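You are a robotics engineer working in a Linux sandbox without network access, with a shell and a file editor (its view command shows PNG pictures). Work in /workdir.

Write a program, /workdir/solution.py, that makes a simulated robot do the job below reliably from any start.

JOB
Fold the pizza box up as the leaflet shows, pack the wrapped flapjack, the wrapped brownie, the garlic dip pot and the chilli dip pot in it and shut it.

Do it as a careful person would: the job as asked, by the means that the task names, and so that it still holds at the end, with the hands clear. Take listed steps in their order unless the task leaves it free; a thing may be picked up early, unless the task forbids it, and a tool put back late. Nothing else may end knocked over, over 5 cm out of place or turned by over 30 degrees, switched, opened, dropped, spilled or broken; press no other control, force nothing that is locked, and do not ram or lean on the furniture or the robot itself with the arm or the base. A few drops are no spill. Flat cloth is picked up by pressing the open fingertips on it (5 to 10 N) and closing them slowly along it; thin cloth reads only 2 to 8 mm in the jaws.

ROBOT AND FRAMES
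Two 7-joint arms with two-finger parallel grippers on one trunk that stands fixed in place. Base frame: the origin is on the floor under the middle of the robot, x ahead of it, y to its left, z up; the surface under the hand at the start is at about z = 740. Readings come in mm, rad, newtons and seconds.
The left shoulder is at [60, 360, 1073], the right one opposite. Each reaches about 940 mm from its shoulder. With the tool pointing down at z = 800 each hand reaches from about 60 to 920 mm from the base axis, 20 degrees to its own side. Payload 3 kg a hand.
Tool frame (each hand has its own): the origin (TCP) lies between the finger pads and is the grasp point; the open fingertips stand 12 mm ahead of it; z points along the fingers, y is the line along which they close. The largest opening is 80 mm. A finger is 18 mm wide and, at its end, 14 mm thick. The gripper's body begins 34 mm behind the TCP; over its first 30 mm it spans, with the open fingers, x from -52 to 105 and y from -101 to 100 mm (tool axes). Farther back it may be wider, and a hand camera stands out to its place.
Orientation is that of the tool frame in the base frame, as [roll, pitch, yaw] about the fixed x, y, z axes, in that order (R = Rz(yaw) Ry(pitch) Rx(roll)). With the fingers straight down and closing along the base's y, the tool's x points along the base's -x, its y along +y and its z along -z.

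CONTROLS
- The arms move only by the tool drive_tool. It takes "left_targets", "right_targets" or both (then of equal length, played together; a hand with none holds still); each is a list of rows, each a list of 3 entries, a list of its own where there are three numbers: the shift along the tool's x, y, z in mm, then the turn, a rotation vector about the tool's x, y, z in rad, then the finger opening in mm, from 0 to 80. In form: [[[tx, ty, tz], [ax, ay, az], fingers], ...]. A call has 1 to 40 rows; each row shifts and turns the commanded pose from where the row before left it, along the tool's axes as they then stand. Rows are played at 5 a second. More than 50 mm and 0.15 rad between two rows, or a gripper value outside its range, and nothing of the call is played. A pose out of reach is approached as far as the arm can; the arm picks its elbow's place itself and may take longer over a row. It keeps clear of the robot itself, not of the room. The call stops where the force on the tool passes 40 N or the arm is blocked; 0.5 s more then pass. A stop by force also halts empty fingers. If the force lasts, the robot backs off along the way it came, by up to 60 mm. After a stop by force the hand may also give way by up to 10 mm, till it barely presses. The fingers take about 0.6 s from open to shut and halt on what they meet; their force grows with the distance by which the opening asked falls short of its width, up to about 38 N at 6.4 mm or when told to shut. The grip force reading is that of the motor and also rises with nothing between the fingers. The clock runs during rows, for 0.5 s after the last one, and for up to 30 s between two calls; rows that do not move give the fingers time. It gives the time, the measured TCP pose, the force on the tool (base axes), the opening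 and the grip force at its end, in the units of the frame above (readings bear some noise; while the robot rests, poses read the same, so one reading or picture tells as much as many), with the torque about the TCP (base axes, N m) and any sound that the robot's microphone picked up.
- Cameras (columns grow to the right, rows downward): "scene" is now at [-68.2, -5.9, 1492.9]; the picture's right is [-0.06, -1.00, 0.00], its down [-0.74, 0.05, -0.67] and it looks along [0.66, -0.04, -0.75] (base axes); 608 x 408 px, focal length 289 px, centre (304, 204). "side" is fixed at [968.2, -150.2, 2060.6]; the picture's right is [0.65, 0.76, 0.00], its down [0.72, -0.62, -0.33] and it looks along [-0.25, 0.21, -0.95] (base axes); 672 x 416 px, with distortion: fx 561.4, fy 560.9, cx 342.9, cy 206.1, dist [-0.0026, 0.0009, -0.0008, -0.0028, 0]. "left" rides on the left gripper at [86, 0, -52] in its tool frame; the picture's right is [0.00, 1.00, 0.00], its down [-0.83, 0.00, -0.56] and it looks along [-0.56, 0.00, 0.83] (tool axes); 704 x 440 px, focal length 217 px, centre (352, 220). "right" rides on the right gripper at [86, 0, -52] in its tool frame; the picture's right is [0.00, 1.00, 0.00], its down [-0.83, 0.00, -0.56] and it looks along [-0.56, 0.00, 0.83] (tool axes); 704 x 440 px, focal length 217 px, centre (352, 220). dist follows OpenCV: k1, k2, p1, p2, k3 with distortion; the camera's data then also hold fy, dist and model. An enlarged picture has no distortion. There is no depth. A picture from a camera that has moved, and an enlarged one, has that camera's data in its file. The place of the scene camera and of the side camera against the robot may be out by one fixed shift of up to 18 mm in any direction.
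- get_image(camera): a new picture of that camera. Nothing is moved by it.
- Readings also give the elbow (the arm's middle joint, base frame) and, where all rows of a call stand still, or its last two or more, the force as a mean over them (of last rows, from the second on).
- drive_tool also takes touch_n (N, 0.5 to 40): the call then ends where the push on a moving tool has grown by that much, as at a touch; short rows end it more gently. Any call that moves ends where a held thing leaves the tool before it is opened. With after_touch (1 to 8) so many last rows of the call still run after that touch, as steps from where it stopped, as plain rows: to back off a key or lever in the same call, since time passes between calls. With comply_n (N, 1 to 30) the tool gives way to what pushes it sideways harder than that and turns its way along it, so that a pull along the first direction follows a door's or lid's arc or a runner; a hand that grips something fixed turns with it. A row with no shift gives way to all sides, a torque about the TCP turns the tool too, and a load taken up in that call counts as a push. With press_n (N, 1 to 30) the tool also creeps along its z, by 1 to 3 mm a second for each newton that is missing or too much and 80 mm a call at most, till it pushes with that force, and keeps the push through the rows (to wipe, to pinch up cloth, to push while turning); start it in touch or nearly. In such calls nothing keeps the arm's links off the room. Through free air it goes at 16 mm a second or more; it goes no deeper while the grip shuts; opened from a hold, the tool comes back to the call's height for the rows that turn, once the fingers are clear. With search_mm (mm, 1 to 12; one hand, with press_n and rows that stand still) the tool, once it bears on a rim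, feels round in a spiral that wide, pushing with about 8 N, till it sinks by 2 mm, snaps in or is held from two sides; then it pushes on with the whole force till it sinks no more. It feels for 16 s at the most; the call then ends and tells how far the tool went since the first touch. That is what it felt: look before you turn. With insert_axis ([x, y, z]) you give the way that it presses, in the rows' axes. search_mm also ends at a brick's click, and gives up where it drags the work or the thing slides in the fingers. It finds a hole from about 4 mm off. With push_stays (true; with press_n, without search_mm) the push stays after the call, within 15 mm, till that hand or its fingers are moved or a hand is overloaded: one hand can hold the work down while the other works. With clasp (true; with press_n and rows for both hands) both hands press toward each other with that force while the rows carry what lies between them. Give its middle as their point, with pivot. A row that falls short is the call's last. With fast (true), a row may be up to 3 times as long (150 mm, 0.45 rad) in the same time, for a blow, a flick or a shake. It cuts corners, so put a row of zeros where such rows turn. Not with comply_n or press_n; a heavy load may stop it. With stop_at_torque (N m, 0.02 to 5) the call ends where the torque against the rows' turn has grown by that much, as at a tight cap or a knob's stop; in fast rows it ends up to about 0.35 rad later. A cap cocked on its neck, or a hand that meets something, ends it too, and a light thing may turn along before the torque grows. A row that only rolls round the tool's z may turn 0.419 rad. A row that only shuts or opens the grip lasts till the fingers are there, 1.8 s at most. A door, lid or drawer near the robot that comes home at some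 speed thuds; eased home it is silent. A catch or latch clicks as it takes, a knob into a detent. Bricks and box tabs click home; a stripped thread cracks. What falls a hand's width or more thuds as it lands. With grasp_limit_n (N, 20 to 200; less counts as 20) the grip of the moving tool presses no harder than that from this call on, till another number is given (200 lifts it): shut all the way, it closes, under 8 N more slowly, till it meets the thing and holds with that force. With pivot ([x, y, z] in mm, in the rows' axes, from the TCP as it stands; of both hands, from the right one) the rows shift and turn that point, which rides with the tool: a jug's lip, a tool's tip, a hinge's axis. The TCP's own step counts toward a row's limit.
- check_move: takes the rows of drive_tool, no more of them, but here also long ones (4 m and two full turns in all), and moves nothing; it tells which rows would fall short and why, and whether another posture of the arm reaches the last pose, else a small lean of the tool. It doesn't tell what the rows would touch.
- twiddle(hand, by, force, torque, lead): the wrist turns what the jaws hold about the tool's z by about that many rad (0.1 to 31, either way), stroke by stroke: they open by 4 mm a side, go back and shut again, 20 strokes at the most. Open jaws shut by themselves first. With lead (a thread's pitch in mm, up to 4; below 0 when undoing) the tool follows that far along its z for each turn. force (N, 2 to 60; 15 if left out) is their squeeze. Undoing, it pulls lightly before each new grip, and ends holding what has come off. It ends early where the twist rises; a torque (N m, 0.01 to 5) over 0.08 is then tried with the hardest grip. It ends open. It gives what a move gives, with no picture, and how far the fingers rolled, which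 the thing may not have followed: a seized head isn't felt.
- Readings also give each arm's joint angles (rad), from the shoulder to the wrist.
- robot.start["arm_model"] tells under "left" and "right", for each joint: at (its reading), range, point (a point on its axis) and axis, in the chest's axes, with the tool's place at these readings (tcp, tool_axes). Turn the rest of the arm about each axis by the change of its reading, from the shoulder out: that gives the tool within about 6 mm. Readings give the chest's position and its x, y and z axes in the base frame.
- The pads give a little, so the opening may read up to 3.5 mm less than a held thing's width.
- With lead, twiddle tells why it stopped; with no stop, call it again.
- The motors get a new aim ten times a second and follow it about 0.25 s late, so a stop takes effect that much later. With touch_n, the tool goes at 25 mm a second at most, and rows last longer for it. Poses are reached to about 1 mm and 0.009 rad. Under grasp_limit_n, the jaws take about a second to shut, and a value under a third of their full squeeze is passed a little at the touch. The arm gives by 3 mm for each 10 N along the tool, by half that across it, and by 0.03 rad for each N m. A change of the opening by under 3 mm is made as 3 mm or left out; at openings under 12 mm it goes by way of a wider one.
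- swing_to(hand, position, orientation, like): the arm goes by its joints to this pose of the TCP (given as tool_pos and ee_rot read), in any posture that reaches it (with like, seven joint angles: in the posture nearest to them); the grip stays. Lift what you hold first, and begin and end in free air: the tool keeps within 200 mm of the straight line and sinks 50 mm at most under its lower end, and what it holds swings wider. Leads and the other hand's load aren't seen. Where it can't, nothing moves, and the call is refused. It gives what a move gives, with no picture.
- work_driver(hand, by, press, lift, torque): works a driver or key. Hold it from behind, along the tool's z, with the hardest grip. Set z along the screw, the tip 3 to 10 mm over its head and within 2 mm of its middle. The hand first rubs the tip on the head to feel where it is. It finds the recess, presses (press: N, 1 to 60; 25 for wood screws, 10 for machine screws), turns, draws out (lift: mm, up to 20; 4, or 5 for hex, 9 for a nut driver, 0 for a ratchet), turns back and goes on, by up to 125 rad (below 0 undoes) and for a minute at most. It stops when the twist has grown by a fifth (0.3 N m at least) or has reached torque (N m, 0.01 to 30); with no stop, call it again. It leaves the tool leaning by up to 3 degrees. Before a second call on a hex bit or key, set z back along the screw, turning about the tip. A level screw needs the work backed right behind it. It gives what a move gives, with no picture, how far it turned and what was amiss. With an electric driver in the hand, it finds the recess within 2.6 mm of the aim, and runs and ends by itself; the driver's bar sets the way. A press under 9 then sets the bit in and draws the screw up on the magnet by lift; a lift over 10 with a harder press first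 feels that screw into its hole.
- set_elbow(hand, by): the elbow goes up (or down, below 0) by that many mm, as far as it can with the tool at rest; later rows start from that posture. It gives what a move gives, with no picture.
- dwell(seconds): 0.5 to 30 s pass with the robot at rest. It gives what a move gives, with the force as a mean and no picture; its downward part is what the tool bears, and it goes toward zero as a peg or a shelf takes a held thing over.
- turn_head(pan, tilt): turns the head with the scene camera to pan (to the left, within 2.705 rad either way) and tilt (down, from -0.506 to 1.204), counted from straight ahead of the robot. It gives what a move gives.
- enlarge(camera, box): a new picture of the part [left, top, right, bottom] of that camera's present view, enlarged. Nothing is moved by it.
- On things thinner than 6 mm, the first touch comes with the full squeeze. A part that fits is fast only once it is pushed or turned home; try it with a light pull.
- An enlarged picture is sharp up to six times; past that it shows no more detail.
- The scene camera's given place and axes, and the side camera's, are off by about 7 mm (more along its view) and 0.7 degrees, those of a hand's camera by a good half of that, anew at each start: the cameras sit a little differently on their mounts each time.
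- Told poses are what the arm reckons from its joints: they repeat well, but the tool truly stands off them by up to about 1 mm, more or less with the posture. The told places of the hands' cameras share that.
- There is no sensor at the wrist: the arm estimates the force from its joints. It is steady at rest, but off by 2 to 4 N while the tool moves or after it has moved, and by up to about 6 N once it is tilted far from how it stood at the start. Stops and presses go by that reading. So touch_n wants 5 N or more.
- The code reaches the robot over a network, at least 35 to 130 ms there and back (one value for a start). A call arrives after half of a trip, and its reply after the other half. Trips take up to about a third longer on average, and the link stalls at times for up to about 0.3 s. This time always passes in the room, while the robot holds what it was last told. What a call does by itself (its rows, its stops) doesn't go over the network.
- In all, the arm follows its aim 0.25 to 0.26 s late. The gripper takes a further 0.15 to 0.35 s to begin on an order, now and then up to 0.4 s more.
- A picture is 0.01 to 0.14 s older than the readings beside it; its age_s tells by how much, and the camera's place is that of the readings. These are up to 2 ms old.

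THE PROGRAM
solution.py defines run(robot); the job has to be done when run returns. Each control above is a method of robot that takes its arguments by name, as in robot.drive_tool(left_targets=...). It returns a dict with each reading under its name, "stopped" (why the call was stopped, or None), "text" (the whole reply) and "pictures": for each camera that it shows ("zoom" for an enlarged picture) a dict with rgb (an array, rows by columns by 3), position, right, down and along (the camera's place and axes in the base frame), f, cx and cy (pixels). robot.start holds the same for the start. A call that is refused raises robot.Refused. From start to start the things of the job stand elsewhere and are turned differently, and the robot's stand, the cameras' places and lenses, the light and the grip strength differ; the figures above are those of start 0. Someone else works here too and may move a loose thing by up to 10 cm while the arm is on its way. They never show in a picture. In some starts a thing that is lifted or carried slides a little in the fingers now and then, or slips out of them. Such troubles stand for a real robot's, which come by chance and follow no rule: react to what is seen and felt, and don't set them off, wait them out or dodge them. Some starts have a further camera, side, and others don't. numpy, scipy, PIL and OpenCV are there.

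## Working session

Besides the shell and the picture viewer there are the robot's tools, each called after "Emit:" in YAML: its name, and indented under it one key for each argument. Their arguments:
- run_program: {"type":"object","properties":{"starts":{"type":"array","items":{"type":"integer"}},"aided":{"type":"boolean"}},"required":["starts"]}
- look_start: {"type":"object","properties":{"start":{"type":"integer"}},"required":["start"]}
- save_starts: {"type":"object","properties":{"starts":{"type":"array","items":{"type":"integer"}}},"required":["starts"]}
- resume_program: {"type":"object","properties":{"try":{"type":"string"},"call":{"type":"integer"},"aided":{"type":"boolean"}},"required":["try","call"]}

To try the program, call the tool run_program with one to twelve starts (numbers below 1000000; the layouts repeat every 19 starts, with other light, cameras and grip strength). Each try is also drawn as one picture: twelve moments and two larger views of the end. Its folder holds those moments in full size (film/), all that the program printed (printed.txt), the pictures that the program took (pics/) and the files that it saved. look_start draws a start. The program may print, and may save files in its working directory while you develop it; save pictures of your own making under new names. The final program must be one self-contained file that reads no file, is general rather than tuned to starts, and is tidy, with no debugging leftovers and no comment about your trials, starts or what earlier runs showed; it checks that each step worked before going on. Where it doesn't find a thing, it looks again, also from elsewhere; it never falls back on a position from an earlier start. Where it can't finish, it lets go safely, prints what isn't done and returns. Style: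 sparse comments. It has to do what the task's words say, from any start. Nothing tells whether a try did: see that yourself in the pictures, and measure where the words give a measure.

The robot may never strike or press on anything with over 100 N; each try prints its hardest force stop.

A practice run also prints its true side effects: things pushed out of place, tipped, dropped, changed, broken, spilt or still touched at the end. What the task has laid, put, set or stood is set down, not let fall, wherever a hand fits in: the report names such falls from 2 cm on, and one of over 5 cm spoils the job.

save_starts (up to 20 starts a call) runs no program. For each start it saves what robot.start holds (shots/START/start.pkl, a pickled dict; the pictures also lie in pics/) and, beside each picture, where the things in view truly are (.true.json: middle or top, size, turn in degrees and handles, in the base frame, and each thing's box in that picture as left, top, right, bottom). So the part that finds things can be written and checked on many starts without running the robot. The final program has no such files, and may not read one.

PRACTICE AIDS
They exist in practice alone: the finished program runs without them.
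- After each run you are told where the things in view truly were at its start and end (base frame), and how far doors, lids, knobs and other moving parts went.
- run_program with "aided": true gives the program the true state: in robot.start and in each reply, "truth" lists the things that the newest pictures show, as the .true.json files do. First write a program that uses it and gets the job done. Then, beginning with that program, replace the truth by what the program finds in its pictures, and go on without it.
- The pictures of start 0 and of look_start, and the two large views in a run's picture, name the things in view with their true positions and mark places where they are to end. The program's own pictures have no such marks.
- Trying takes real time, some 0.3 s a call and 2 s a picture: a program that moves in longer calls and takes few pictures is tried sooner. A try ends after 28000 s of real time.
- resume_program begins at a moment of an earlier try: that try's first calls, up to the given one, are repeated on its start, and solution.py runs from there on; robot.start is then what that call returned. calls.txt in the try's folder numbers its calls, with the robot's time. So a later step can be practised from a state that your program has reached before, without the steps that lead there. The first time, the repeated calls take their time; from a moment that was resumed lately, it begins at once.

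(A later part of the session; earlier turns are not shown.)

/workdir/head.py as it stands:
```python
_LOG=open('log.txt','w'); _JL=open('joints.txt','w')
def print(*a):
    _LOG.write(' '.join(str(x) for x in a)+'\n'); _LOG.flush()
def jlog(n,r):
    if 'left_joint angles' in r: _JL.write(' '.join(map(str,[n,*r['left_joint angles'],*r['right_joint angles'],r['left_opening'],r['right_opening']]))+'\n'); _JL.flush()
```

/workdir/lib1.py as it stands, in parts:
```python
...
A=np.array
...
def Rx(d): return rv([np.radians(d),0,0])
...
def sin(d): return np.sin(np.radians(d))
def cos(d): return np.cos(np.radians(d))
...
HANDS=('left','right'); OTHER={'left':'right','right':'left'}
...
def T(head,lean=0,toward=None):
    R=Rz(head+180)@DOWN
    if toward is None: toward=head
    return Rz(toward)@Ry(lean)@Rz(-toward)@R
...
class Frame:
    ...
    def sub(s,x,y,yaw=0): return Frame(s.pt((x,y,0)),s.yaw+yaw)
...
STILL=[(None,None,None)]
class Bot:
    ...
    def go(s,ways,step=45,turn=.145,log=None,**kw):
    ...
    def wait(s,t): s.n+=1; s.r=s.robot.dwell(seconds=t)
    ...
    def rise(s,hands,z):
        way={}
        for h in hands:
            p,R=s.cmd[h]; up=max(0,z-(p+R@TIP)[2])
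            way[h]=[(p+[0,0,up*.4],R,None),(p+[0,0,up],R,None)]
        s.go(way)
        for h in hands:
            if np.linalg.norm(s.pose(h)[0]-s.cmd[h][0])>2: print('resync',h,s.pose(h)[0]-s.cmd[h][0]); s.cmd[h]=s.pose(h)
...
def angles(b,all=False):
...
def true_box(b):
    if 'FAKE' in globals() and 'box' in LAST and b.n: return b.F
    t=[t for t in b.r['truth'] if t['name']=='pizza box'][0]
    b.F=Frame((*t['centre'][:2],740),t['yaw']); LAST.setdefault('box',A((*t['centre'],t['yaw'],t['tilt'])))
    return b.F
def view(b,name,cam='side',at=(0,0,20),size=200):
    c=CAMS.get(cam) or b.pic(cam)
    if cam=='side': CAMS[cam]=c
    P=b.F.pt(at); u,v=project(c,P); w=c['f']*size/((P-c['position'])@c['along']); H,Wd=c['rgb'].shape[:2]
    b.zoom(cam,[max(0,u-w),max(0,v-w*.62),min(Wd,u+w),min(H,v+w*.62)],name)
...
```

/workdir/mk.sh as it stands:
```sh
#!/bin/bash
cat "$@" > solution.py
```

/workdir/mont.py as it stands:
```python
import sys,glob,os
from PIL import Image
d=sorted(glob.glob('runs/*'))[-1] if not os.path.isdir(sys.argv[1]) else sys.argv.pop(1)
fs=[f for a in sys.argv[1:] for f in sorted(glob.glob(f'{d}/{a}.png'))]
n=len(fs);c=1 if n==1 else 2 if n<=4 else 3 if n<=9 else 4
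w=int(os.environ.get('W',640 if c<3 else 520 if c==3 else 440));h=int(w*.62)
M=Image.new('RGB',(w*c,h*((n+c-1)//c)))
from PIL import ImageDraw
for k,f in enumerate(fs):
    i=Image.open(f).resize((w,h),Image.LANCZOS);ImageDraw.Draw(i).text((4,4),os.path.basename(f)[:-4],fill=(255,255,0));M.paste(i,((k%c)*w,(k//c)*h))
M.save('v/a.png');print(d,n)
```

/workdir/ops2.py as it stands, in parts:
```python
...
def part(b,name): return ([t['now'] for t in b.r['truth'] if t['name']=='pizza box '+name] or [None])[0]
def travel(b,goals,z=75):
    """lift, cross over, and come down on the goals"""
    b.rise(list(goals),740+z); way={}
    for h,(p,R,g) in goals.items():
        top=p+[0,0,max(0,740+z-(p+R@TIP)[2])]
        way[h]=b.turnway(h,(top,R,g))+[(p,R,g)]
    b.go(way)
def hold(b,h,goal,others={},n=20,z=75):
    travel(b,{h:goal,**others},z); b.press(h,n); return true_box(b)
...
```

```bash
cd /workdir && cat fake.py && cat kin.py && ls runs && ls runs/034_start7 runs/034_start7/* | head -60 && nproc && free -g
```

```text
"""kinematic dry run of solution.py: reach, joint margins, hand-hand and hand-table clearance"""
import sys,pickle,json,glob,os,copy
exec(open('lib0.py').read()); exec(open('kin.py').read())
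from scipy.spatial import cKDTree
def boxpts(lo,hi,d=8):
    ax=[np.linspace(l,h,max(2,int((h-l)/d)+1)) for l,h in zip(lo,hi)]
    G=np.stack(np.meshgrid(*ax,indexing='ij'),-1); m=np.zeros(G.shape[:3],bool)
    m[[0,-1]]=True;m[:,[0,-1]]=True;m[:,:,[0,-1]]=True
    return G[m]
def cyl(c,a,r,l0,l1,d=10):
    a=unit(a);u=unit(np.cross(a,[.3,.5,.8]));v=np.cross(a,u);o=[]
    for l in np.linspace(l0,l1,int(abs(l1-l0)/d)+2):
        for t in np.linspace(0,6.283,int(6.283*r/d),endpoint=False): o.append(c+a*l+r*(u*np.cos(t)+v*np.sin(t)))
    return A(o)
BODY=np.vstack([boxpts((-20,-101,-44),(20,100,-34)),boxpts((-27,-103,-105),(27,100,-44)),boxpts((-52,-15,-76),(-30,15,-38)),
   boxpts((-14,-15,-14),(14,15,14),5)@Ry(-34).T+A([92,0,-62]),boxpts((30,-6,-92),(85,6,-66)),cyl(A([0,0,0.]),[0,0,1],44,-105,-160)])
def fingers(g):
    o=[]
    for z,th,w in ((12,14,8.7),(6,14.5,9),(0,15.5,9),(-6,17,9),(-13,19,9.5),(-20,22,10),(-27,24,10.5),(-34,26,10.5)):
        for s in(1,-1):
            for y in np.linspace(0,th,4):
                for x in(-w,0,w):o.append([x,s*(g/2+y),z])
    return A(o)
def armpts(arm,q):
    p,R,P,X=arm.fk(q);z=R[:,2];w=P[5];t=p-207*z;e=P[3];f=X[4]*np.sign(X[4]@(w-e));y=-X[5] if arm.h=='left' else X[5]
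    o=[(t+z*l,46) for l in(-45,-20,5,30,55)]+[(w+(t-w)*.5,50)]+[(w+y*l,50) for l in(-5,25,55,82)]
    o+=[(w+y*85-f*l,36) for l in(40,75,110,145)]+[(w+y*50-f*180,45)]+[(w-f*l,58) for l in(215,250,290,330)]
    return o+[(e+X[3]*l,62) for l in(-60,0,60)]
class Fake:
    class Refused(Exception): pass
    def __init__(s,n,quiet=False):
        s.start=pickle.load(open(f'shots/{n}/start.pkl','rb'));T={}
        for f in glob.glob(f'shots/{n}/pics/*.true.json'):
            for t in json.load(open(f))['things']: T[t['name']]=t
        s.start['truth']=list(T.values()); s.t=0; s.n=0; s.quiet=quiet; s.issues=[]
        s.arm={h:Arm(s.start,h) for h in('left','right')}; s.q={h:A(s.start[h+'_joint angles']) for h in s.arm}
        for h,v in zip(s.arm,os.environ.get('SW','0,0').split(',')): s.q[h]=s.arm[h].swivel(s.q[h],float(v))
        s.low=np.full(4,999.)
        s.cmd={h:s.arm[h].fk(s.q[h])[:2] for h in s.arm}; s.g={h:80 for h in s.arm}
    def reply(s,**k):
        r={'stopped':None,'text':'','t':round(s.t,1),'pictures':{},'truth':[dict(t,now=50) if 'now' in t else t for t in s.start['truth']]}
        for h in s.arm:
            p,R=s.cmd[h]; r[h+'_tool_pos']=p.tolist(); r[h+'_ee_rot']=Rot.from_matrix(R).as_euler('xyz').tolist(); r[h+'_ft_force']=[0,0,0]; r[h+'_opening']=s.g[h]; r[h+'_joint angles']=s.q[h].tolist(); r[h+'_finger_force']=0; r[h+'_ft_torque']=[0,0,0]
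        r.update(k); return r
    def clear(s):
        H={};S={}
        for h in s.arm:
            p,R=s.cmd[h]; H[h]=np.vstack([BODY,fingers(s.g[h])])@R.T+p; S[h]=armpts(s.arm[h],s.q[h])
        K={h:cKDTree(H[h]) for h in H}
        hh=K['left'].query(H['right'],distance_upper_bound=150)[0].min()
        ha=min(K[a].query(c)[0]-r for a,b in(('left','right'),('right','left')) for c,r in S[b])
        aa=min(np.linalg.norm(c-d)-r-u for c,r in S['left'] for d,u in S['right'])
        tb=min(min(H[h][:len(BODY),2].min(),min(c[2]-r for c,r in S[h])) for h in H)-740
        return A([min(hh,150),ha,aa,tb])
    def drive_tool(s,left_targets=None,right_targets=None,**kw):
        rows={h:v for h,v in(('left',left_targets),('right',right_targets)) if v}; n=len(list(rows.values())[0]); s.n+=1
        assert 1<=n<=40
        we={h:0 for h in rows};wm={h:(9,0) for h in rows};c=np.full(4,999.)
        for i in range(n):
            for h in rows:
                d,a,g=rows[h][i]; p,R=s.cmd[h]; assert np.linalg.norm(d)<=50 and np.linalg.norm(a)<=(.419 if abs(a[0])+abs(a[1])+np.linalg.norm(d)<1e-9 else .15) and 0<=g<=80
                s.cmd[h]=(p+R@A(d),R@rv(a)); s.g[h]=g
                s.q[h],e,m=s.arm[h].ik(*s.cmd[h],s.q[h],12); we[h]=max(we[h],e); q=s.q[h]
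                wm[h]=min(wm[h],(m,1+np.argmin(np.minimum(q-s.arm[h].lo,s.arm[h].hi-q))))
            if i%2==0 or i==n-1: c=np.minimum(c,s.clear())
        s.t+=n*.2+.6; s.low=np.minimum(s.low,c)
        bad=max(we.values())>2 or c[0]<15 or c[1]<10 or c[2]<5 or c[3]<4 or min(m[0] for m in wm.values())<.08
        f=sys._getframe(1); ls=[]
        while f and f.f_code.co_filename=='solution.py': ls.append(f'{f.f_code.co_name}:{f.f_lineno}'); f=f.f_back
        msg=f"{'!!' if bad else '  '} call {s.n} {'<'.join(ls[1:4])} "+' '.join(f"{h[0]}: err {we[h]:.0f} j{wm[h][1]} {wm[h][0]:.2f}" for h in rows)+f' hh,ha,aa,table {c.round(0)}'
        if bad: s.issues.append(msg)
        if (bad and s.quiet<2) or not s.quiet: sys.stdout.write(msg+'\n')
        return s.reply()
    def swing_to(s,hand,position,orientation,like=None):
        s.n+=1; s.t+=3; s.cmd[hand]=(A(position),Rot.from_euler('xyz',orientation).as_matrix()); s.q[hand],e,m=s.arm[hand].ik(*s.cmd[hand],A(like),40); assert e<2; return s.reply()
    def dwell(s,seconds): s.t+=seconds; return s.reply()
    def turn_head(s,**k): return s.reply()
    def get_image(s,camera): return s.reply(pictures={camera:s.start['pictures'][camera]})
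    def enlarge(s,camera,box): return s.reply(pictures={'zoom':s.start['pictures'][camera]})
if __name__=='__main__':
    src=open('solution.py').read(); os.makedirs('/tmp/fk',exist_ok=True)
    for n in sys.argv[1].split(','):
        os.chdir('/workdir'); f=Fake(int(n),quiet=len(sys.argv)<3); os.chdir('/tmp/fk'); G={'FAKE':True}; exec(compile(src,'solution.py','exec'),G); G['run'](f); print(n,'time',round(f.t),'calls',f.n,'low',f.low.round(),'issues',len(f.issues))
class Arm:
    def __init__(s,start,h):
        m=start['arm_model'][h]; C=A(start['chest axes']).T; o=A(start['chest position'])
        s.h=h; s.at=A(m['at']); s.lo,s.hi=A(m['range']).T
        s.pt=A(m['point'])@C.T+o; s.ax=A([unit(a) for a in A(m['axis'])@C.T])
        s.p0=C@A(m['tcp'])+o; s.R0=Rot.from_matrix(C@A(m['tool_axes']).T).as_matrix()
        s.K=A([[[0,-a[2],a[1]],[a[2],0,-a[0]],[-a[1],a[0],0]] for a in s.ax]); s.K2=s.K@s.K
    def fk(s,q):
        R=np.eye(3); t=np.zeros(3); P=np.empty((7,3)); X=np.empty((7,3)); d=q-s.at
        E=np.eye(3)+np.sin(d)[:,None,None]*s.K+(1-np.cos(d))[:,None,None]*s.K2
        for i in range(7):
            P[i]=R@s.pt[i]+t; X[i]=R@s.ax[i]; R=R@E[i]; t=P[i]-R@s.pt[i]
        return R@s.p0+t,R@s.R0,P,X
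    def ik(s,p,R,q,n=30):
        q=A(q,float); mid=(s.lo+s.hi)/2; half=(s.hi-s.lo)/2
        for k in range(n):
            p1,R1,P,X=s.fk(q); e=np.r_[(p-p1)/300,rvec(R@R1.T)]
            J=np.vstack([np.cross(X,p1-P).T/300,X.T]); Ji=J.T@np.linalg.inv(J@J.T+1e-4*np.eye(6))
            u=(q-mid)/half; g=-np.sign(u)*np.clip(abs(u)-.9,0,1)
            dq=Ji@e+(g-Ji@(J@g))*(k<n-4); q=np.clip(q+dq*min(1,.4/(abs(dq).max()+1e-9)),s.lo,s.hi)
            if np.linalg.norm(e)<3e-4: break
        p1,R1,P,X=s.fk(q)
        return q,np.linalg.norm(p-p1)+300*np.linalg.norm(rvec(R@R1.T)),np.minimum(q-s.lo,s.hi-q).min()
    def swivel(s,q,by):
        """move along the arm's self-motion; positive turns joint 3 up"""
        p,R,_,_=s.fk(q)
        for _ in range(int(abs(by)/.05)):
            p1,_,P,X=s.fk(q); n=np.linalg.svd(np.vstack([np.cross(X,p1-P).T/300,X.T]))[2][-1]
            q=s.ik(p,R,q+n*np.sign(n[2]*by)*.05,5)[0]
        return q
002_start2
003_start2
004_start16
005_start16
006_start16
007_start16
008_start16
009_start16
010_start16
011_start16
012_start16
013_start16
014_start16
015_start13
016_start13
017_start13
018_start13
019_start13
020_start13
021_start13
022_start13
023_start13
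024_start13
025_start7
026_start7
027_start7
028_start7
029_start13
030_start13
031_start13
032_start13
033_start7
034_start7
035_start7
runs/034_start7/calls.txt
runs/034_start7/film.png
runs/034_start7/joints.txt
runs/034_start7/log.txt
runs/034_start7/printed.txt
runs/034_start7/solution.py
runs/034_start7/v0.png
runs/034_start7/v1.png
runs/034_start7/v2.png
runs/034_start7/v3.png

runs/034_start7:
calls.txt
film
film.png
joints.txt
log.txt
pics
printed.txt
solution.py
v0.png
v1.png
v2.png
v3.png

runs/034_start7/film:
00_0s.png
01_14s.png
02_27s.png
03_47s.png
04_61s.png
05_75s.png
06_86s.png
07_98s.png
08_110s.png
09_133s.png
10_150s.png
11_165s.png

runs/034_start7/pics:
000_left.json
000_left.png
000_right.json
000_right.png
000_scene.json
000_scene.png
000_side.json
000_side.png
086_side.json
086_side.png
087_zoom.json
087_zoom.png
101_zoom.json
101_zoom.png
104_zoom.json
104_zoom.png
112_zoom.json
112_zoom.png
2
               total        used        free      shared  buff/cache   available
Mem:               3           0           3           0           0           3
Swap:              0           0           0
```

View /workdir/start0/pics/000_scene.png

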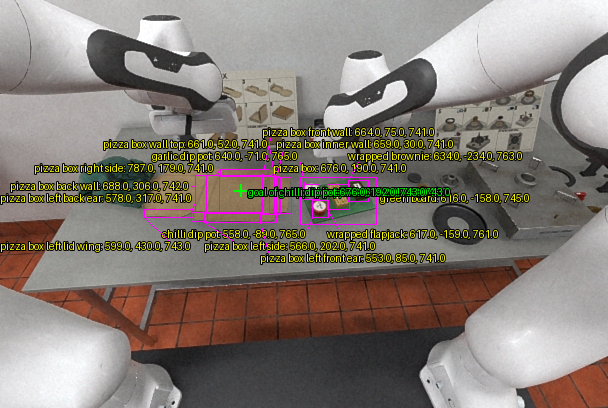

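View /workdir/runs/034_start7/v0.png

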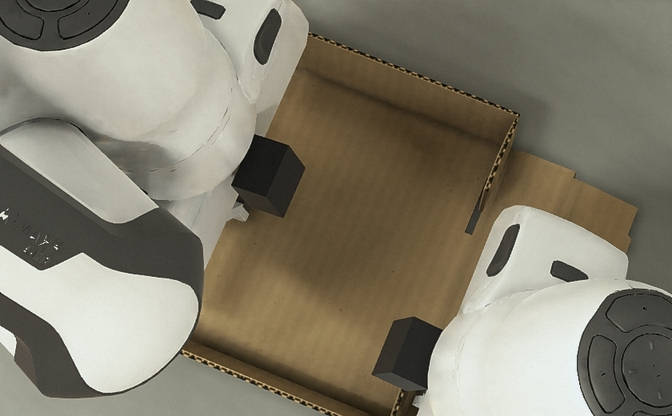

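```bash
cd /workdir && cut -c1-200 runs/034_start7/log.txt | head -90; cat runs/035_start7/log.txt | cut -c1-200
```

```text
[3 5.5] press l [-0.9 -0.4  3.4] e[-0.9 -0.4  5.4] F[-0.2  3.1 14.7] o0   
[4 8.2] drag l [-42.1  42.1   3.3] e[ 0.9 -2.8  5.3] F[ 3.6 -4.3 11. ] o0   (566.0, 163.0, 741.0, 88.0, 0)
[565. 162. 740.] 88.0
[8 14.6] press r [-25.2 -73.5   5.2] e[-0.6 -1.5 10.5] F[ 0.1 -0.5  1.5] o10 stopped in row 3 (right hand): the force on the tool passed its limit at 40 N (the reading ['stopped in row 3 (right hand):
[9 15.7] press r [-24.9 -73.5   5. ] e[0.2 0.  3.8] F[-1.3  1.9  8.3] o0   
[10 16.8] press r [-24.6 -73.9   4.9] e[ 0.5 -0.4  7.7] F[-2.8  2.5 14.7] o0   
[11 18.1] press r [-24.4 -74.    5.1] e[ 0.7 -0.5 10.2] F[-4.5  4.6 18.6] o0   (566.0, 162.0, 741.0, 88.0, 0)
[12 20.5] push l [ 131.7 -114.4    0.7] e[ 7.1 -1.5  2.7] F[12.8 -0.9  5.9] o80 (r F[-4.5  3.8 18. ])   
[13 21.6] push 11.7 l [ 129.6 -115.     0.4] e[ 9.  -2.1  2.4] F[17.8  0.1  4.4] o80 (r F[-9.1  3.5 19.1])   (567.0, 160.0, 741.0, 88.0, 0)
[14 22.8] push 13.0 l [ 128.7 -114.7    0.6] e[ 9.3 -1.8  2.6] F[18.4 -1.5  4.2] o80 (r F[-10.3   3.1  19.1])   
[15 25.5] lift l [ 114.3 -112.9   17.9] e[-0.2 -0.  -0.2] F[-2.1 -1.7 -2.3] o80 (r F[-7.   1.2 17.1])   (567.0, 158.0, 741.0, 90.0, 0) Rs=4.1
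[16 26.8] off l [ 137.5 -113.1    2.8] e[-0.7 -0.2 -0.2] F[ 0.2 -1.2 -0.7] o80 (r F[-8.   1.5 17.8])   
[17 30.8] over l [  69.5 -114.    22.5] e[ 1.4 -1.2  2.2] F[ 4.6 -2.   5.9] o80 (r F[-9.5  2.3 18.2])   (567.0, 156.0, 741.0, 90.0, 0) Rs=134.4
[19 36.9] back l [ 128.9 -113.    38.4] e[-1.2 -0.2 -0.4] F[-1.6 -2.2 -1.4] o80 (r F[-6.4 -0.2 17.8])   Rfe=-1.0 Rs=77.2 Rbe=-1.0
[22 41.1] press l [ 23.8 -73.3   5.7] e[-0.7 -1.3 11. ] F[-0.8  8.8 23.9] o0   
[23 42.2] press l [ 23.8 -73.4   5.7] e[-0.7 -1.3  9.3] F[-1.   5.9 21.3] o0   
[24 44.6] push r [-130.3 -114.8   -0.4] e[-5.7 -1.9  1.6] F[-12.7  -1.6   4.9] o80 (l F[ 0.4  5.5 21.8])   (567.0, 158.0, 741.0, 90.0, 0)
[25 45.7] push 11.7 r [-128.  -115.7   -0.4] e[-7.4 -2.8  1.6] F[-17.9  -0.3   6. ] o80 (l F[ 4.3  2.8 20.8])   (568.0, 160.0, 741.0, 90.0, 0)
[26 46.9] push 12.9 r [-127.3 -115.8   -0.4] e[-7.9 -2.9  1.6] F[-19.1  -0.7   5.7] o80 (l F[ 5.4  2.5 20.6])   
[27 49.4] lift r [-114.2 -112.1   18.4] e[0.3 0.8 0.3] F[-1.1 -0.6  1.1] o80 (l F[ 8.4  2.6 23.5])   (568.0, 162.0, 741.0, 89.0, 0) Ls=3.7
[28 50.9] off r [-138.6 -112.5    3.4] e[-0.4  0.4  0.4] F[ 0.  -1.1  0.1] o80 (l F[ 7.   0.1 19. ])   
[29 54.9] over r [ -69.2 -113.1   22.9] e[-1.1 -0.3  2.6] F[-6.9 -1.2  5.3] o80 (l F[ 7.4  0.2 19.9])   Ls=131.9
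[31 61.1] back r [-130.1 -112.5   39.4] e[0.  0.4 0.6] F[ 0.5 -0.8  0.1] o80 (l F[ 7.1 -0.4 19.7])   Ls=75.9
== sides done 32
[36 70.6] pinch l [92.3 -1.  16. ] e[-0.7 -1.   0. ] F[-0.4 -1.3 -0.8] o3   Rs=89.9
[37 73.3] carry l [ 33.4 -40.7  16.3] e[ 0.  -1.   0.3] F[-1.  -1.3  1.1] o3   (521.0, 171.0, 742.0, 15.0, 0)
[38 74.9] open l [ 33.2 -40.5  16.3] e[-0.2 -0.6  0.3] F[-0.6 -1.4  1.4] o40   Rs=77.3
== turned 39
[42 81.4] press r [ -0.1 -45.1   4.6] e[-0.1 -0.1  6.6] F[-3.5 -2.6 13.1] o0   
[45 86.3] ear l [67.9 67.9 16.6] e[ 0.1 -1.1  0.6] F[ 0.1 -0.8  0.4] o0 (r F[-2.9 -1.9 12.7])   Rbe=159.1 Rs=74.5

[47 92.0] back l [ 64.5 105.7  16.4] e[ 0.  -0.1  0.4] F[ 1.7 -2.7 -1.2] o0 (r F[-3.1 -3.  13.2])   Rbe=92.5
[50 97.9] ear l [-66.7  67.9  16.3] e[ 1.2 -1.   0.3] F[ 2.4  0.6 -0.3] o0 (r F[-1.  -1.  12.5])   Lbe=159.1 Ls=73.7 Rbe=91.6

[52 103.6] back l [-63.6 104.5  16.3] e[ 0.9 -1.3  0.3] F[ 0.1 -3.  -0.9] o0 (r F[-1.5 -1.8 13.2])   Lbe=92.8 Ls=72.8
[55 108.4] press l [ 0.  43.7  5.1] e[-0.  -1.3  7.1] F[-3.   0.5 16.6] o0   Lbe=91.9
[56 109.6] press l [ 0.1 43.6  5.2] e[ 0.  -1.3  5.1] F[-2.8  0.1 12.5] o0   
[59 114.4] ear r [ 67.  -68.8  16.1] e[-0.8  0.2  0.1] F[-0.3 -1.2  1.4] o0 (l F[-2.4 -0.9 12.5])   (523.0, 172.0, 741.0, 15.0, 0) Rfe=157.5
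Rfe=156.7
[61 120.1] back r [  63.8 -105.4   16.4] e[-0.7  0.5  0.4] F[1.3 0.2 0.9] o0 (l F[-1.6 -0.1 12.2])   Rfe=91.2
[64 125.3] ear r [-69.  -69.1  16.7] e[-1.1 -0.1  0.7] F[ 0.5 -1.1  0.3] o0 (l F[-0.9 -0.9 11.7])   Lfe=158.6 Rfe=90.5

[66 131.2] back r [ -65.2 -106.1   16. ] e[-0.6 -0.2  0. ] F[ 0.  -1.5  1.4] o0 (l F[-0.7 -0.3 12.4])   Lfe=91.5
== ears done 66
[71 137.2] press l [-39.8  47.3   5.4] e[ 0.2 -0.8  9.9] F[-6.5  0.8 24.9] o0   
[72 138.3] press l [-39.7  47.2   5.4] e[ 0.3 -0.8  6.9] F[-5.4  0.4 19.8] o0   
[73 140.3] push r [  55.8 -180.5   -0.4] e[-0.1 -2.5  1.6] F[ 0.9 -7.6  4.5] o80 (l F[-4.8  1.1 20.3])   
[74 144.0] lift r [  55.1 -146.6   64.5] e[-0.7  0.6  0.3] F[ 0.1 -1.6  0.4] o80 (l F[-4.2  0.2 19.1])   In=0.9
[75 145.8] off r [  55.2 -199.3   36.4] e[-0.7 -0.7  1.1] F[-0.7 -0.2  1.2] o80 (l F[-4.3  1.3 20. ])   
[77 150.2]  r [  21.3 -210.    31.1] e[ 1.4 -0.7 21. ] F[ 0.6 -0.8  1. ] o10 stopped in row 14 (right hand): the force on the tool passed its limit at 73 N (the readin ['stopped in row 14 (right hand)
[78 154.4] up r [ 19.5 -81.4  53.3] e[-0.5 -0.4  1.1] F[ 0.9 -0.6  0.3] o0   
[80 155.9] down r [ 18.8 -82.5  38.1] e[-1.2  0.6  0.9] F[ 0.7 -0.9  0.7] o33   
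[81 157.1] down r [ 19.2 -80.2  28.1] e[-0.7  0.9  1.1] F[ 0.8 -0.1 -0.7] o36   (525.0, 172.0, 741.0, 15.0, 0)
[83 158.4] down r [ 19.5 -83.1  21.7] e[-0.4  0.6  1.2] F[-0.1 -1.5  0.8] o29   
[84 159.8] down r [ 19.4 -87.5  17.1] e[-0.5  0.   1.3] F[ 0.6  0.3 -0.1] o21   
[85 160.8] down r [ 19.  -90.9  14.5] e[-1.   0.2  0.9] F[1.1 0.6 1.9] o14   
[86 162.1] pinch r [ 19.5 -92.4  14.9] e[-0.5  0.6  0.9] F[-0.5 -0.6  0.7] o0   
32.6
[87 163.9] open r [ 19.4 -92.3  14.9] e[-0.6  0.6  0.9] F[-0.6 -0.6  1.1] o30   
(525.0, 172.0, 741.0, 15.0, 0) Lbe=91.9 Ls=72.3 Bw=0.0 Rfe=90.5 Rbe=91.6 Fw=0.0 Top=0.6 Lfe=91.2 Rs=74.2 In=0.9
resync left [-0.8  0.7 -5.4]
[3 136.0] press l [-40.2  48.2   5.3] e[-0.2  0.1  9.8] F[-5.6  0.7 24.4] o0   Lbe=91.9 Ls=72.3 Rfe=90.5 Rbe=91.6 Rs=74.2 Lfe=91.3
[4 137.2] press l [-40.1  48.2   5.3] e[-0.1  0.1  7. ] F[-4.4  0.4 19. ] o0   
[5 139.3] push r [  56.8 -179.7   -0.2] e[ 1.  -3.6  1.8] F[-0.6 -9.8  6.4] o80 (l F[-3.4  0.6 18.1])   
[6 140.4] push 7.9 r [  57.5 -179.4   -0.3] e[ 1.7 -5.7  1.7] F[  0.7 -12.3   6.8] o80 (l F[-3.4  1.7 18.8])   
[7 141.4] lift r [  57.2 -178.8    6. ] e[ 1.3 -5.4 -0.9] F[  2.7 -11.9   0.3] o80 (l F[-3.6  3.2 19. ])   In=1.0 Top=1.5 Fw=3.0
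[8 142.9] lift 15 r [  56.8 -176.    19.8] e[ 0.9 -4.9 -0.2] F[  2.7 -10.8   0.1] o80 (l F[-3.7  3.3 19. ])   In=6.4 Top=7.3 Fw=7.2
[9 144.2] lift 25 r [  55.7 -166.4   33. ] e[-0.1  0.1  0.4] F[-0.4 -1.4 -0.2] o80 (l F[-3.1  3.  18.8])   In=0.1 Top=-0.1 Fw=0.0
[10 145.6] lift 35 r [  55.4 -159.7   44.6] e[-0.5  0.2  0.3] F[ 1.2 -0.4  1.1] o80 (l F[-3.5  2.9 19.3])   
[11 146.9] lift 45 r [  55.5 -151.4   54.8] e[-0.4 -0.   0.2] F[ 0.7 -1.5 -0.2] o80 (l F[-3.3  2.8 19. ])   
[12 148.3] lift 55 r [  55.4 -141.7   63.4] e[-0.4 -0.4  0.2] F[-0.1 -0.9  0.7] o80 (l F[-2.6  2.2 18.6])   
[13 150.0] off r [  55.2 -188.3   14.5] e[-0.6 -0.2  0. ] F[ 0.  -1.1  1.9] o80 (l F[-2.8  2.7 19.4])   
== front up 13 (524.0, 173.0, 741.0, 15.0, 0) Lbe=91.9 In=0.1 Ls=72.3 Bw=0.0 Top=-0.1 Fw=0.0 Rfe=90.5 Rbe=91.6 Rs=74.2 Lfe=91.3
```

```bash
cd /workdir
cat > e6.py <<'EOF'
def pitch(b,h,side,Y,hingeY,deg,hold=3,head=90):
    F=true_box(b); s=np.sign(hingeY)
    def W(a,g,x=91.5,dz=0):
        M=Rx(-s*a); c=A([0,hingeY,0]); return F(c+M@(A([side*x,Y,14])-c)+[0,0,dz],M@T(head),g)
    travel(b,{h:W(0,40,95)},80)
    b.go({h:[W(0,0,93)]+STILL*2},log='pinch')
    b.go({h:[W(0,0)]+[W(a,0,dz=-1) for a in np.linspace(0,deg,int(deg/5)+1)[1:]]},log='pitch'); b.wait(hold); view(b,'v0',size=300); print(angles(b,True))
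    b.go({h:[W(a,0) for a in np.linspace(deg,0,int(deg/6)+1)[1:]]},log='back')
    b.go({h:[W(0,40)]+STILL*2},log='open'); b.rise([h],740+80); true_box(b)
def front(b,h='right'):
    w=83.5; F=true_box(b); at=(-8.7,0,12); E=F.sub(0,-96.5,-90); R0=T(0,10)
    E=hold(b,OTHER[h],F((0,62,8),T(90,15),0),{h:E((w+12,0,12),R0,0,at)},18).sub(0,-96.5,-90)
    Q=lambda x,z:E((x,0,z),R0,0,at)
    a0=part(b,'front wall')
    if a0<4: return
    b.go({h:[Q(w+3,3),Q(w-4,3)]},step=6,log='touch')
    for a in (30,45,60,75): b.go({h:[Q(w*cos(k)-4,w*sin(k)-16) for k in (a-7.5,a)]},step=8,log=f'up {a}')
    for x,z in((0,68),(-12,68),(-25,65),(-34,55),(-40,42),(-44,30),(-42,22)): b.go({h:[Q(x,z)]},step=8,log=f'over {x} {z}')
    b.wait(3); view(b,'v1')
    b.go({h:[Q(-44,35),Q(-38,60),Q(-25,80),Q(0,100)]},step=15,log='back')
def run(robot):
    b=Bot(robot); true_box(b)
    if 'FAKE' in globals():
        b.F=Frame((523,172,740),15); travel(b,{'left':b.F((0,45,80),T(90,12),0),'right':b.F((-100,-100,80),T(-90,20),0)})
    b.rise(HANDS,830)
    b.go({'right':[b.F((-20,-290,130),T(-90,10),0)]})
    pitch(b,'left',1,-30,-96.5,32)
    print('== pitched',b.n)
    front(b); print('== front up',b.n,angles(b,True))
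EOF
./mk.sh head.py lib1.py ops2.py e6.py && python3 fake.py 7
```

```text
!! call 24 front:233<run:244 r: err 0 j2 0.99 hh,ha,aa,table [57. 49. -2. 24.]
!! call 25 front:233<run:244 r: err 0 j2 0.96 hh,ha,aa,table [50. 49. -8. 24.]
!! call 26 front:233<run:244 r: err 0 j2 0.94 hh,ha,aa,table [50. 51. -8. 24.]
!! call 27 front:235<run:244 r: err 0 j2 0.97 hh,ha,aa,table [51. 47. -7. 24.]
7 time 44 calls 27 low [50. 47. -8. 24.] issues 4
```

```bash
cd /workdir && for v in "0,62 15 0 10" "0,62 20 0 10" "-30,62 20 20 10" "30,62 20 -20 10" "0,65 20 0 14"; do set -- $v; sed -e "s/F((0,62,8),T(90,15),0)/F(($1,8),T(90,$2),0)/; s/sub(0,-96.5,-90)/sub($3,-96.5,-90)/g; s/R0=T(0,10)/R0=T(0,$4)/" e6.py > /tmp/e6v.py; ./mk.sh head.py lib1.py ops2.py /tmp/e6v.py; echo $v; python3 fake.py 7 | tail -1; done
```

```text
0,62 15 0 10
7 time 44 calls 27 low [50. 47. -8. 24.] issues 4
0,62 20 0 10
7 time 44 calls 27 low [55. 44. 10. 14.] issues 0
-30,62 20 20 10
7 time 44 calls 27 low [ 58.  53. -12.  14.] issues 5
30,62 20 -20 10
7 time 44 calls 27 low [58. 39. 36. 14.] issues 0
0,65 20 0 14
7 time 44 calls 27 low [62. 53. 15. 14.] issues 0
```

```bash
cd /workdir && sed -i -e "s/F((0,62,8),T(90,15),0)/F((30,62,8),T(90,18),0)/; s/sub(0,-96.5,-90)/sub(-20,-96.5,-90)/g" e6.py && ./mk.sh head.py lib1.py ops2.py e6.py && python3 fake.py 7 | tail -1
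```

```text
7 time 44 calls 27 low [56. 36. 32. 18.] issues 0
```

Emit:
resume_program:
  try: "034_start7"
  call: 66
  aided: true

```text
start 7: the program ran to its end; ended at 174 s after 31 calls; force stops 2, the hardest at 52 N; side effects: pizza box is still touched; picture: runs/036_start7/film.png
truly, at the start (base frame, mm): pizza box middle [605.0, 203.0, 741.0], turned 90.0 degrees; wrapped flapjack middle [553.0, -177.0, 761.0], turned -30.0 degrees; pizza box inside top [603.0, 203.0, 743.0], turned 90.0 degrees; wrapped brownie middle [591.0, -110.0, 763.0], turned -30.0 degrees; garlic dip pot middle [476.0, -226.0, 765.0], turned -30.0 degrees; chilli dip pot middle [549.0, -268.0, 765.0], turned -30.0 degrees; pizza box back wall middle [488.0, 202.0, 741.0], turned to 0.0 degrees (shut 90.0, open 0.0); pizza box left back ear middle [489.0, 91.0, 741.0], turned to 0.0 degrees (shut 90.0, open 0.0); pizza box left side middle [605.0, 92.0, 741.0], turned to 0.0 degrees (shut 90.0, open 0.0); pizza box right back ear middle [489.0, 313.0, 741.0], turned to 0.0 degrees (shut 90.0, open 0.0); pizza box right side middle [604.0, 314.0, 741.0], turned to 0.0 degrees (shut 90.0, open 0.0); pizza box lid middle [377.0, 202.0, 741.0], turned to 0.0 degrees (shut 90.0, open 0.0); pizza box left lid wing middle [375.0, 100.0, 741.0], turned to 0.0 degrees (shut 90.0, open 0.0); pizza box front wall middle [721.0, 203.0, 741.0], turned to -0.0 degrees (shut 90.0, open 0.0); pizza box right lid wing middle [374.0, 304.0, 741.0], turned to 0.0 degrees (shut 90.0, open 0.0); pizza box left front ear middle [722.0, 92.0, 741.0], turned to 0.0 degrees (shut 90.0, open 0.0)
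truly, at the end (base frame, mm): pizza box middle [526.0, 176.0, 741.0], turned 14.0 degrees; wrapped flapjack middle [553.0, -177.0, 761.0], turned -30.0 degrees; pizza box inside top [525.0, 178.0, 743.0], turned 14.0 degrees; wrapped brownie middle [591.0, -110.0, 763.0], turned -30.0 degrees; garlic dip pot middle [476.0, -226.0, 765.0], turned -30.0 degrees; chilli dip pot middle [549.0, -268.0, 765.0], turned -30.0 degrees; pizza box inner wall middle [555.0, 62.0, 801.0], turned to 1.4 degrees (shut 90.0, open 0.0); pizza box right back ear middle [577.0, 285.0, 767.0], turned to 91.5 degrees (shut 90.0, open 0.0); pizza box back wall middle [497.0, 289.0, 741.0], turned to 0.0 degrees (shut 90.0, open 0.0); pizza box wall top middle [554.0, 63.0, 778.0], turned to 29.6 degrees (shut 90.0, open 0.0); pizza box front wall middle [552.0, 73.0, 758.0], turned to 58.1 degrees (shut 90.0, open 0.0); pizza box right side middle [621.0, 200.0, 760.0], turned to 70.8 degrees (shut 90.0, open 0.0); pizza box left front ear middle [476.0, 68.0, 768.0], turned to 91.3 degrees (shut 90.0, open 0.0); pizza box left back ear middle [428.0, 247.0, 767.0], turned to 91.8 degrees (shut 90.0, open 0.0); pizza box right front ear middle [621.0, 105.0, 768.0], turned to 90.5 degrees (shut 90.0, open 0.0); pizza box left side middle [431.0, 152.0, 760.0], turned to 70.6 degrees (shut 90.0, open 0.0)
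truly, parts that move: pizza box back wall turns from 90 (shut) to 0 (open) degrees: 0 at the start, -2.4 to 0.4 on the way, 0 at the end; pizza box left back ear turns from 90 (shut) to 0 (open) degrees: 0 at the start, 0 to 91.9 on the way, 91.8 at the end; pizza box left side turns from 90 (shut) to 0 (open) degrees: 0 at the start, 0 to 72.3 on the way, 70.6 at the end; pizza box right back ear turns from 90 (shut) to 0 (open) degrees: 0 at the start, 0 to 91.6 on the way, 91.5 at the end; pizza box right side turns from 90 (shut) to 0 (open) degrees: 0 at the start, 0 to 89.9 on the way, 70.8 at the end; pizza box lid turns from 90 (shut) to 0 (open) degrees: 0 at the start, 0 to 0 on the way, 0 at the end; pizza box left lid wing turns from 90 (shut) to 0 (open) degrees: 0 at the start, 0 to 0 on the way, 0 at the end; pizza box front wall turns from 90 (shut) to 0 (open) degrees: -0 at the start, -0 to 104 on the way, 58.1 at the end
```

```bash
cd /workdir && ./L 220; python3 mont.py 'v*'
```

```text
resync left [-0.6  0.6 -4.7]
[5 137.5] pinch l [ 92.8 -30.3  14. ] e[-0.2 -0.4  0. ] F[ 2.2 -0.5 -0.2] o3   Rs=89.9 Rfe=90.5 Rbe=91.6 Lfe=91.2 Ls=72.3
[6 139.5] pitch l [ 91.7 -48.2  48. ] e[ 0.2 -0.6  1.9] F[2.6 0.4 2.2] o3   (527.0, 156.0, 792.0, 15.0, 30) Fw=27.7 Top=2.5 Bw=-2.4
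(527.0, 156.0, 792.0, 15.0, 30) Rs=89.8 Rfe=90.1 Rbe=91.6 Fw=27.7 Top=2.5 In=0.6 Bw=-2.4 Lfe=90.8 Ls=72.3
[10 145.0] back l [ 90.8 -30.4  15. ] e[-0.6 -0.5  1. ] F[ 0.9 -2.9  1.3] o3   (523.0, 172.0, 742.0, 15.0, 0) Fw=12.3 Top=1.4 Bw=0.4
[11 146.7] open l [ 90.9 -30.2  13.8] e[-0.6 -0.2 -0.2] F[ 0.1 -2.1  0.1] o40   Rs=77.4
== pitched 12
[15 152.3] press l [30.3 61.7  5.9] e[ 0.4 -0.3 10.4] F[-5.   0.1 26.4] o0   Lbe=91.8
[16 153.5] press l [30.4 61.7  6. ] e[ 0.5 -0.4  6.8] F[-3.  -0.2 18.7] o0   
[17 155.0] touch r [ -20.5 -185.3    1.4] e[-0.5 -0.7 -0.1] F[ 1.5 -1.7  0.1] o0 (l F[-2.5 -0.4 18.9])   
[18 156.3] up 30 r [ -20.  -175.9   24.2] e[-0.  -2.5 -0.1] F[ 0.  -6.8  1.7] o0 (l F[-0.7 -0.8 17.4])   In=5.1 Top=6.1 Fw=22.9
[19 157.7] up 45 r [ -19.8 -162.5   41.8] e[ 0.2 -2.4  0.2] F[-1.3 -7.1  2. ] o0 (l F[-0.2 -0.7 17.3])   In=8.6 Top=10.1 Fw=34.8
[20 159.0] up 60 r [ -19.6 -143.6   55.1] e[ 0.4 -0.8  0.3] F[-0.9 -4.   0.4] o0 (l F[-0.1 -0.5 17.6])   Fw=51.4
[21 160.4] up 75 r [ -20.3 -123.7   62.7] e[-0.3 -1.  -0.5] F[-0.7 -3.1  0.2] o0 (l F[-0.1 -1.  17.3])   In=5.3 Top=6.7 Fw=70.5
[22 161.5] over 0 68 r [ -20.7 -105.2   66.1] e[-0.7 -0.2 -0.4] F[-0.2 -3.3 -0.3] o0 (l F[ 0.2 -0.8 17.3])   Fw=87.0
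[23 162.5] over -12 68 r [-20.2 -93.   67.1] e[-0.2  0.   0.6] F[ 0.3 -4.2  2.1] o0 (l F[ 0.3 -0.3 17.2])   In=6.6 Top=8.9 Fw=95.2 Lfe=107.2 Rs=76.5 Rfe=118.0
[24 163.4] over -25 65 r [-19.7 -80.8  64.6] e[ 0.3 -0.7  1.1] F[ 0.9 -5.   2.1] o0 (l F[ 0.1 -0.4 17.3])   In=10.5 Top=13.8 Fw=101.8 Lfe=138.2 Rs=73.3 Rfe=148.1 Ls=70.0
[25 164.4] over -34 55 r [-19.9 -70.7  56.2] e[0.1 0.4 2.7] F[ 0.9 -4.2  4.7] o0 (l F[ 0.1 -0.2 17.6])   In=12.4 Top=33.4 Fw=103.1 Lfe=141.6 Rs=71.6 Rfe=149.2
[26 165.3] over -40 42 r [-19.7 -65.3  46.2] e[ 0.3 -0.2  5.7] F[-0.7 -3.5 11.3] o0 (l F[ 0.9 -0.5 16.4])   Top=52.5 Fw=104.0 Lfe=143.9 Rs=70.1
[27 166.4] over -44 30 r [-17.2 -63.7  47.5] e[ 2.7 -2.6 19. ] F[ 3.7 -0.7  5.5] o10 stopped in row 2 (right hand): the force on the tool passed its limit at 42 N (the reading ['stopped in row 2 (right hand): the force o
[28 167.7] over -42 22 r [-17.5 -61.1  47.9] e[ 2.3  1.9 27.4] F[ 3.2 -1.7  6.1] o0 stopped in row 4 (right hand): the force on the tool passed its limit at 52 N (the reading ['stopped in row 4 (right hand): the force on
[31 173.6] back r [ -20.8 -105.6   95.9] e[-0.8 -0.5 -2.6] F[-0.7 -0.5  0.7] o0   (526.0, 176.0, 741.0, 14.0, 0) In=1.4 Top=29.6 Fw=58.1 Rs=70.8 Lfe=91.3 Rfe=90.5
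== front up 31 (526.0, 176.0, 741.0, 14.0, 0) In=1.4 Rbe=91.5 Bw=0.0 Top=29.6 Fw=58.1 Rs=70.8 Lfe=91.3 Lbe=91.8 Rfe=90.5 Ls=70.6
runs/036_start7 2
```

View /workdir/v/a.png

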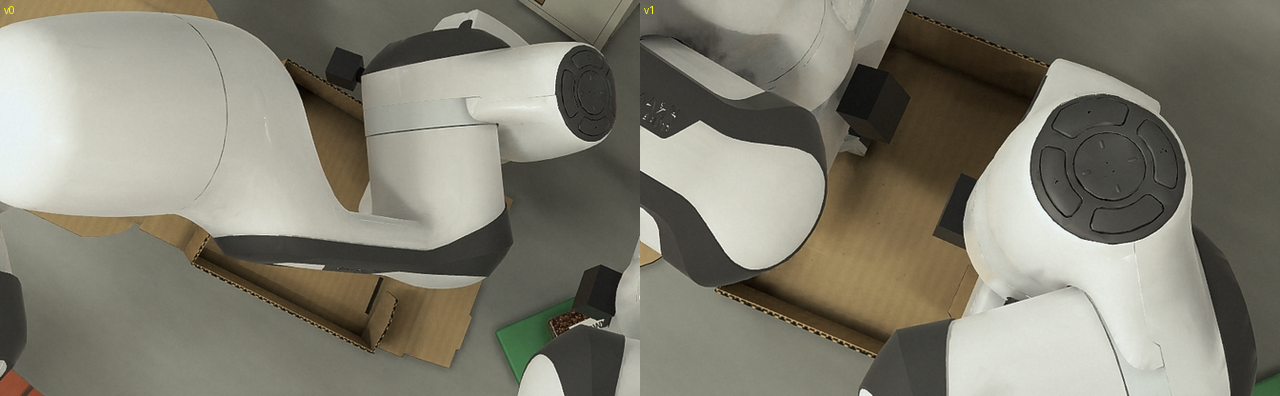

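```bash
cd /workdir
grep -h -E "(Ls|Rs)=1[3-7][0-9]" runs/*/log.txt | cut -c1-230; grep -l -E "(Ls|Rs)=1[4-7][0-9]" runs/*/log.txt; cat runs/034_start7/calls.txt | sed -n '1,8p;28,42p' | cut -c1-150
```

```text
    [-2.1  2.9 27.7] t=61.3 Rs=130.4 ([558.0, 163.0, 741.0], 56.0, 0)
    [ 0.8  4.5 26.5] t=65.5 Rfe=-9.7 Rs=140.1 Rbe=-9.7 ([558.0, 163.0, 741.0], 56.0, 0)
    [ 0.5  4.2 27.8] t=70.0 Rfe=-26.5 Rs=147.0 Rbe=-26.5 ([558.0, 163.0, 741.0], 56.0, 0)
[10 33.1] over l [  70.  -113.5   24.8] e[ 1.9 -0.7  4.5] F[4.7 1.3 6. ] o80   (559.0, 164.0, 741.0, 92.0, 0) Rfe=-0.8 Rs=134.7 Rbe=-0.8
[22 61.3] over r [ -70.  -113.1   22. ] e[-1.9 -0.3  1.7] F[-5.8  0.3  4.2] o80   Ls=134.2
[14 23.1] over l [  70.  -113.1   24. ] e[ 1.9 -0.2  3.7] F[ 7.5 -0.2  4.4] o80 (r F[-5.7  1.7 15.9])   Rs=134.5
[10 20.4] over l [  70.  -113.9   22.3] e[ 1.8 -1.   2. ] F[3.  0.  3.8] o80 (r F[-9.5 -0.2 18.8])   (608.0, 198.0, 741.0, 91.0, 0) Rs=134.4
[17 30.8] over l [  69.5 -114.    22.5] e[ 1.4 -1.2  2.2] F[ 4.6 -2.   5.9] o80 (r F[-9.5  2.3 18.2])   (567.0, 156.0, 741.0, 90.0, 0) Rs=134.4
[29 54.9] over r [ -69.2 -113.1   22.9] e[-1.1 -0.3  2.6] F[-6.9 -1.2  5.3] o80 (l F[ 7.4  0.2 19.9])   Ls=131.9
runs/023_start13/log.txt
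1 1.0 s drive_tool
2 4.1 s drive_tool
3 5.5 s drive_tool
4 8.2 s drive_tool
5 9.3 s drive_tool
6 10.3 s drive_tool
7 13.6 s drive_tool
8 14.6 s drive_tool
28 50.9 s drive_tool
29 54.9 s drive_tool
30 59.4 s dwell
31 61.1 s drive_tool
32 62.5 s drive_tool
33 65.2 s drive_tool
34 66.1 s drive_tool
35 69.5 s drive_tool
36 70.6 s drive_tool
37 73.3 s drive_tool
38 74.9 s drive_tool
39 75.8 s drive_tool
40 77.5 s drive_tool
41 80.1 s drive_tool
42 81.4 s drive_tool
```

```bash
cd /workdir && grep -B6 -A8 "Rs=147" runs/023_start13/log.txt | cut -c1-200; cat runs/036_start7/printed.txt | head -20
```

```text
    [-2.1  2.9 27.7] t=61.3 Rs=130.4 ([558.0, 163.0, 741.0], 56.0, 0)
    back t=63.1 Rs=74.3 ([558.0, 163.0, 741.0], 56.0, 0)
[65.5] over 155 l [  72.3 -113.2   33.6] err[2.4 2.9 6.6] F[ 1.1  6.9 11.3] o80.0  
    [ 0.8  4.5 26.5] t=65.5 Rfe=-9.7 Rs=140.1 Rbe=-9.7 ([558.0, 163.0, 741.0], 56.0, 0)
    back t=67.5 Rfe=-1.4 Rs=78.0 Rbe=-1.4 ([558.0, 163.0, 741.0], 56.0, 0)
[70.0] over 175 l [  70.3 -113.5   29.5] err[ 3.4  3.9 13.1] F[-1.3 10.6 26.6] o80.0  
    [ 0.5  4.2 27.8] t=70.0 Rfe=-26.5 Rs=147.0 Rbe=-26.5 ([558.0, 163.0, 741.0], 56.0, 0)
    back t=72.0 Rfe=-17.0 Rs=86.4 Rbe=-17.0 ([558.0, 163.0, 741.0], 56.0, 0)
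     t=82.6 Rfe=-17.0 Rs=86.4 Rbe=-17.0 ([558.0, 163.0, 741.0], 56.0, 0)
     t=82.6 Rfe=-17.0 Rs=86.4 Rbe=-17.0 ([558.0, 163.0, 741.0], 56.0, 0)
```

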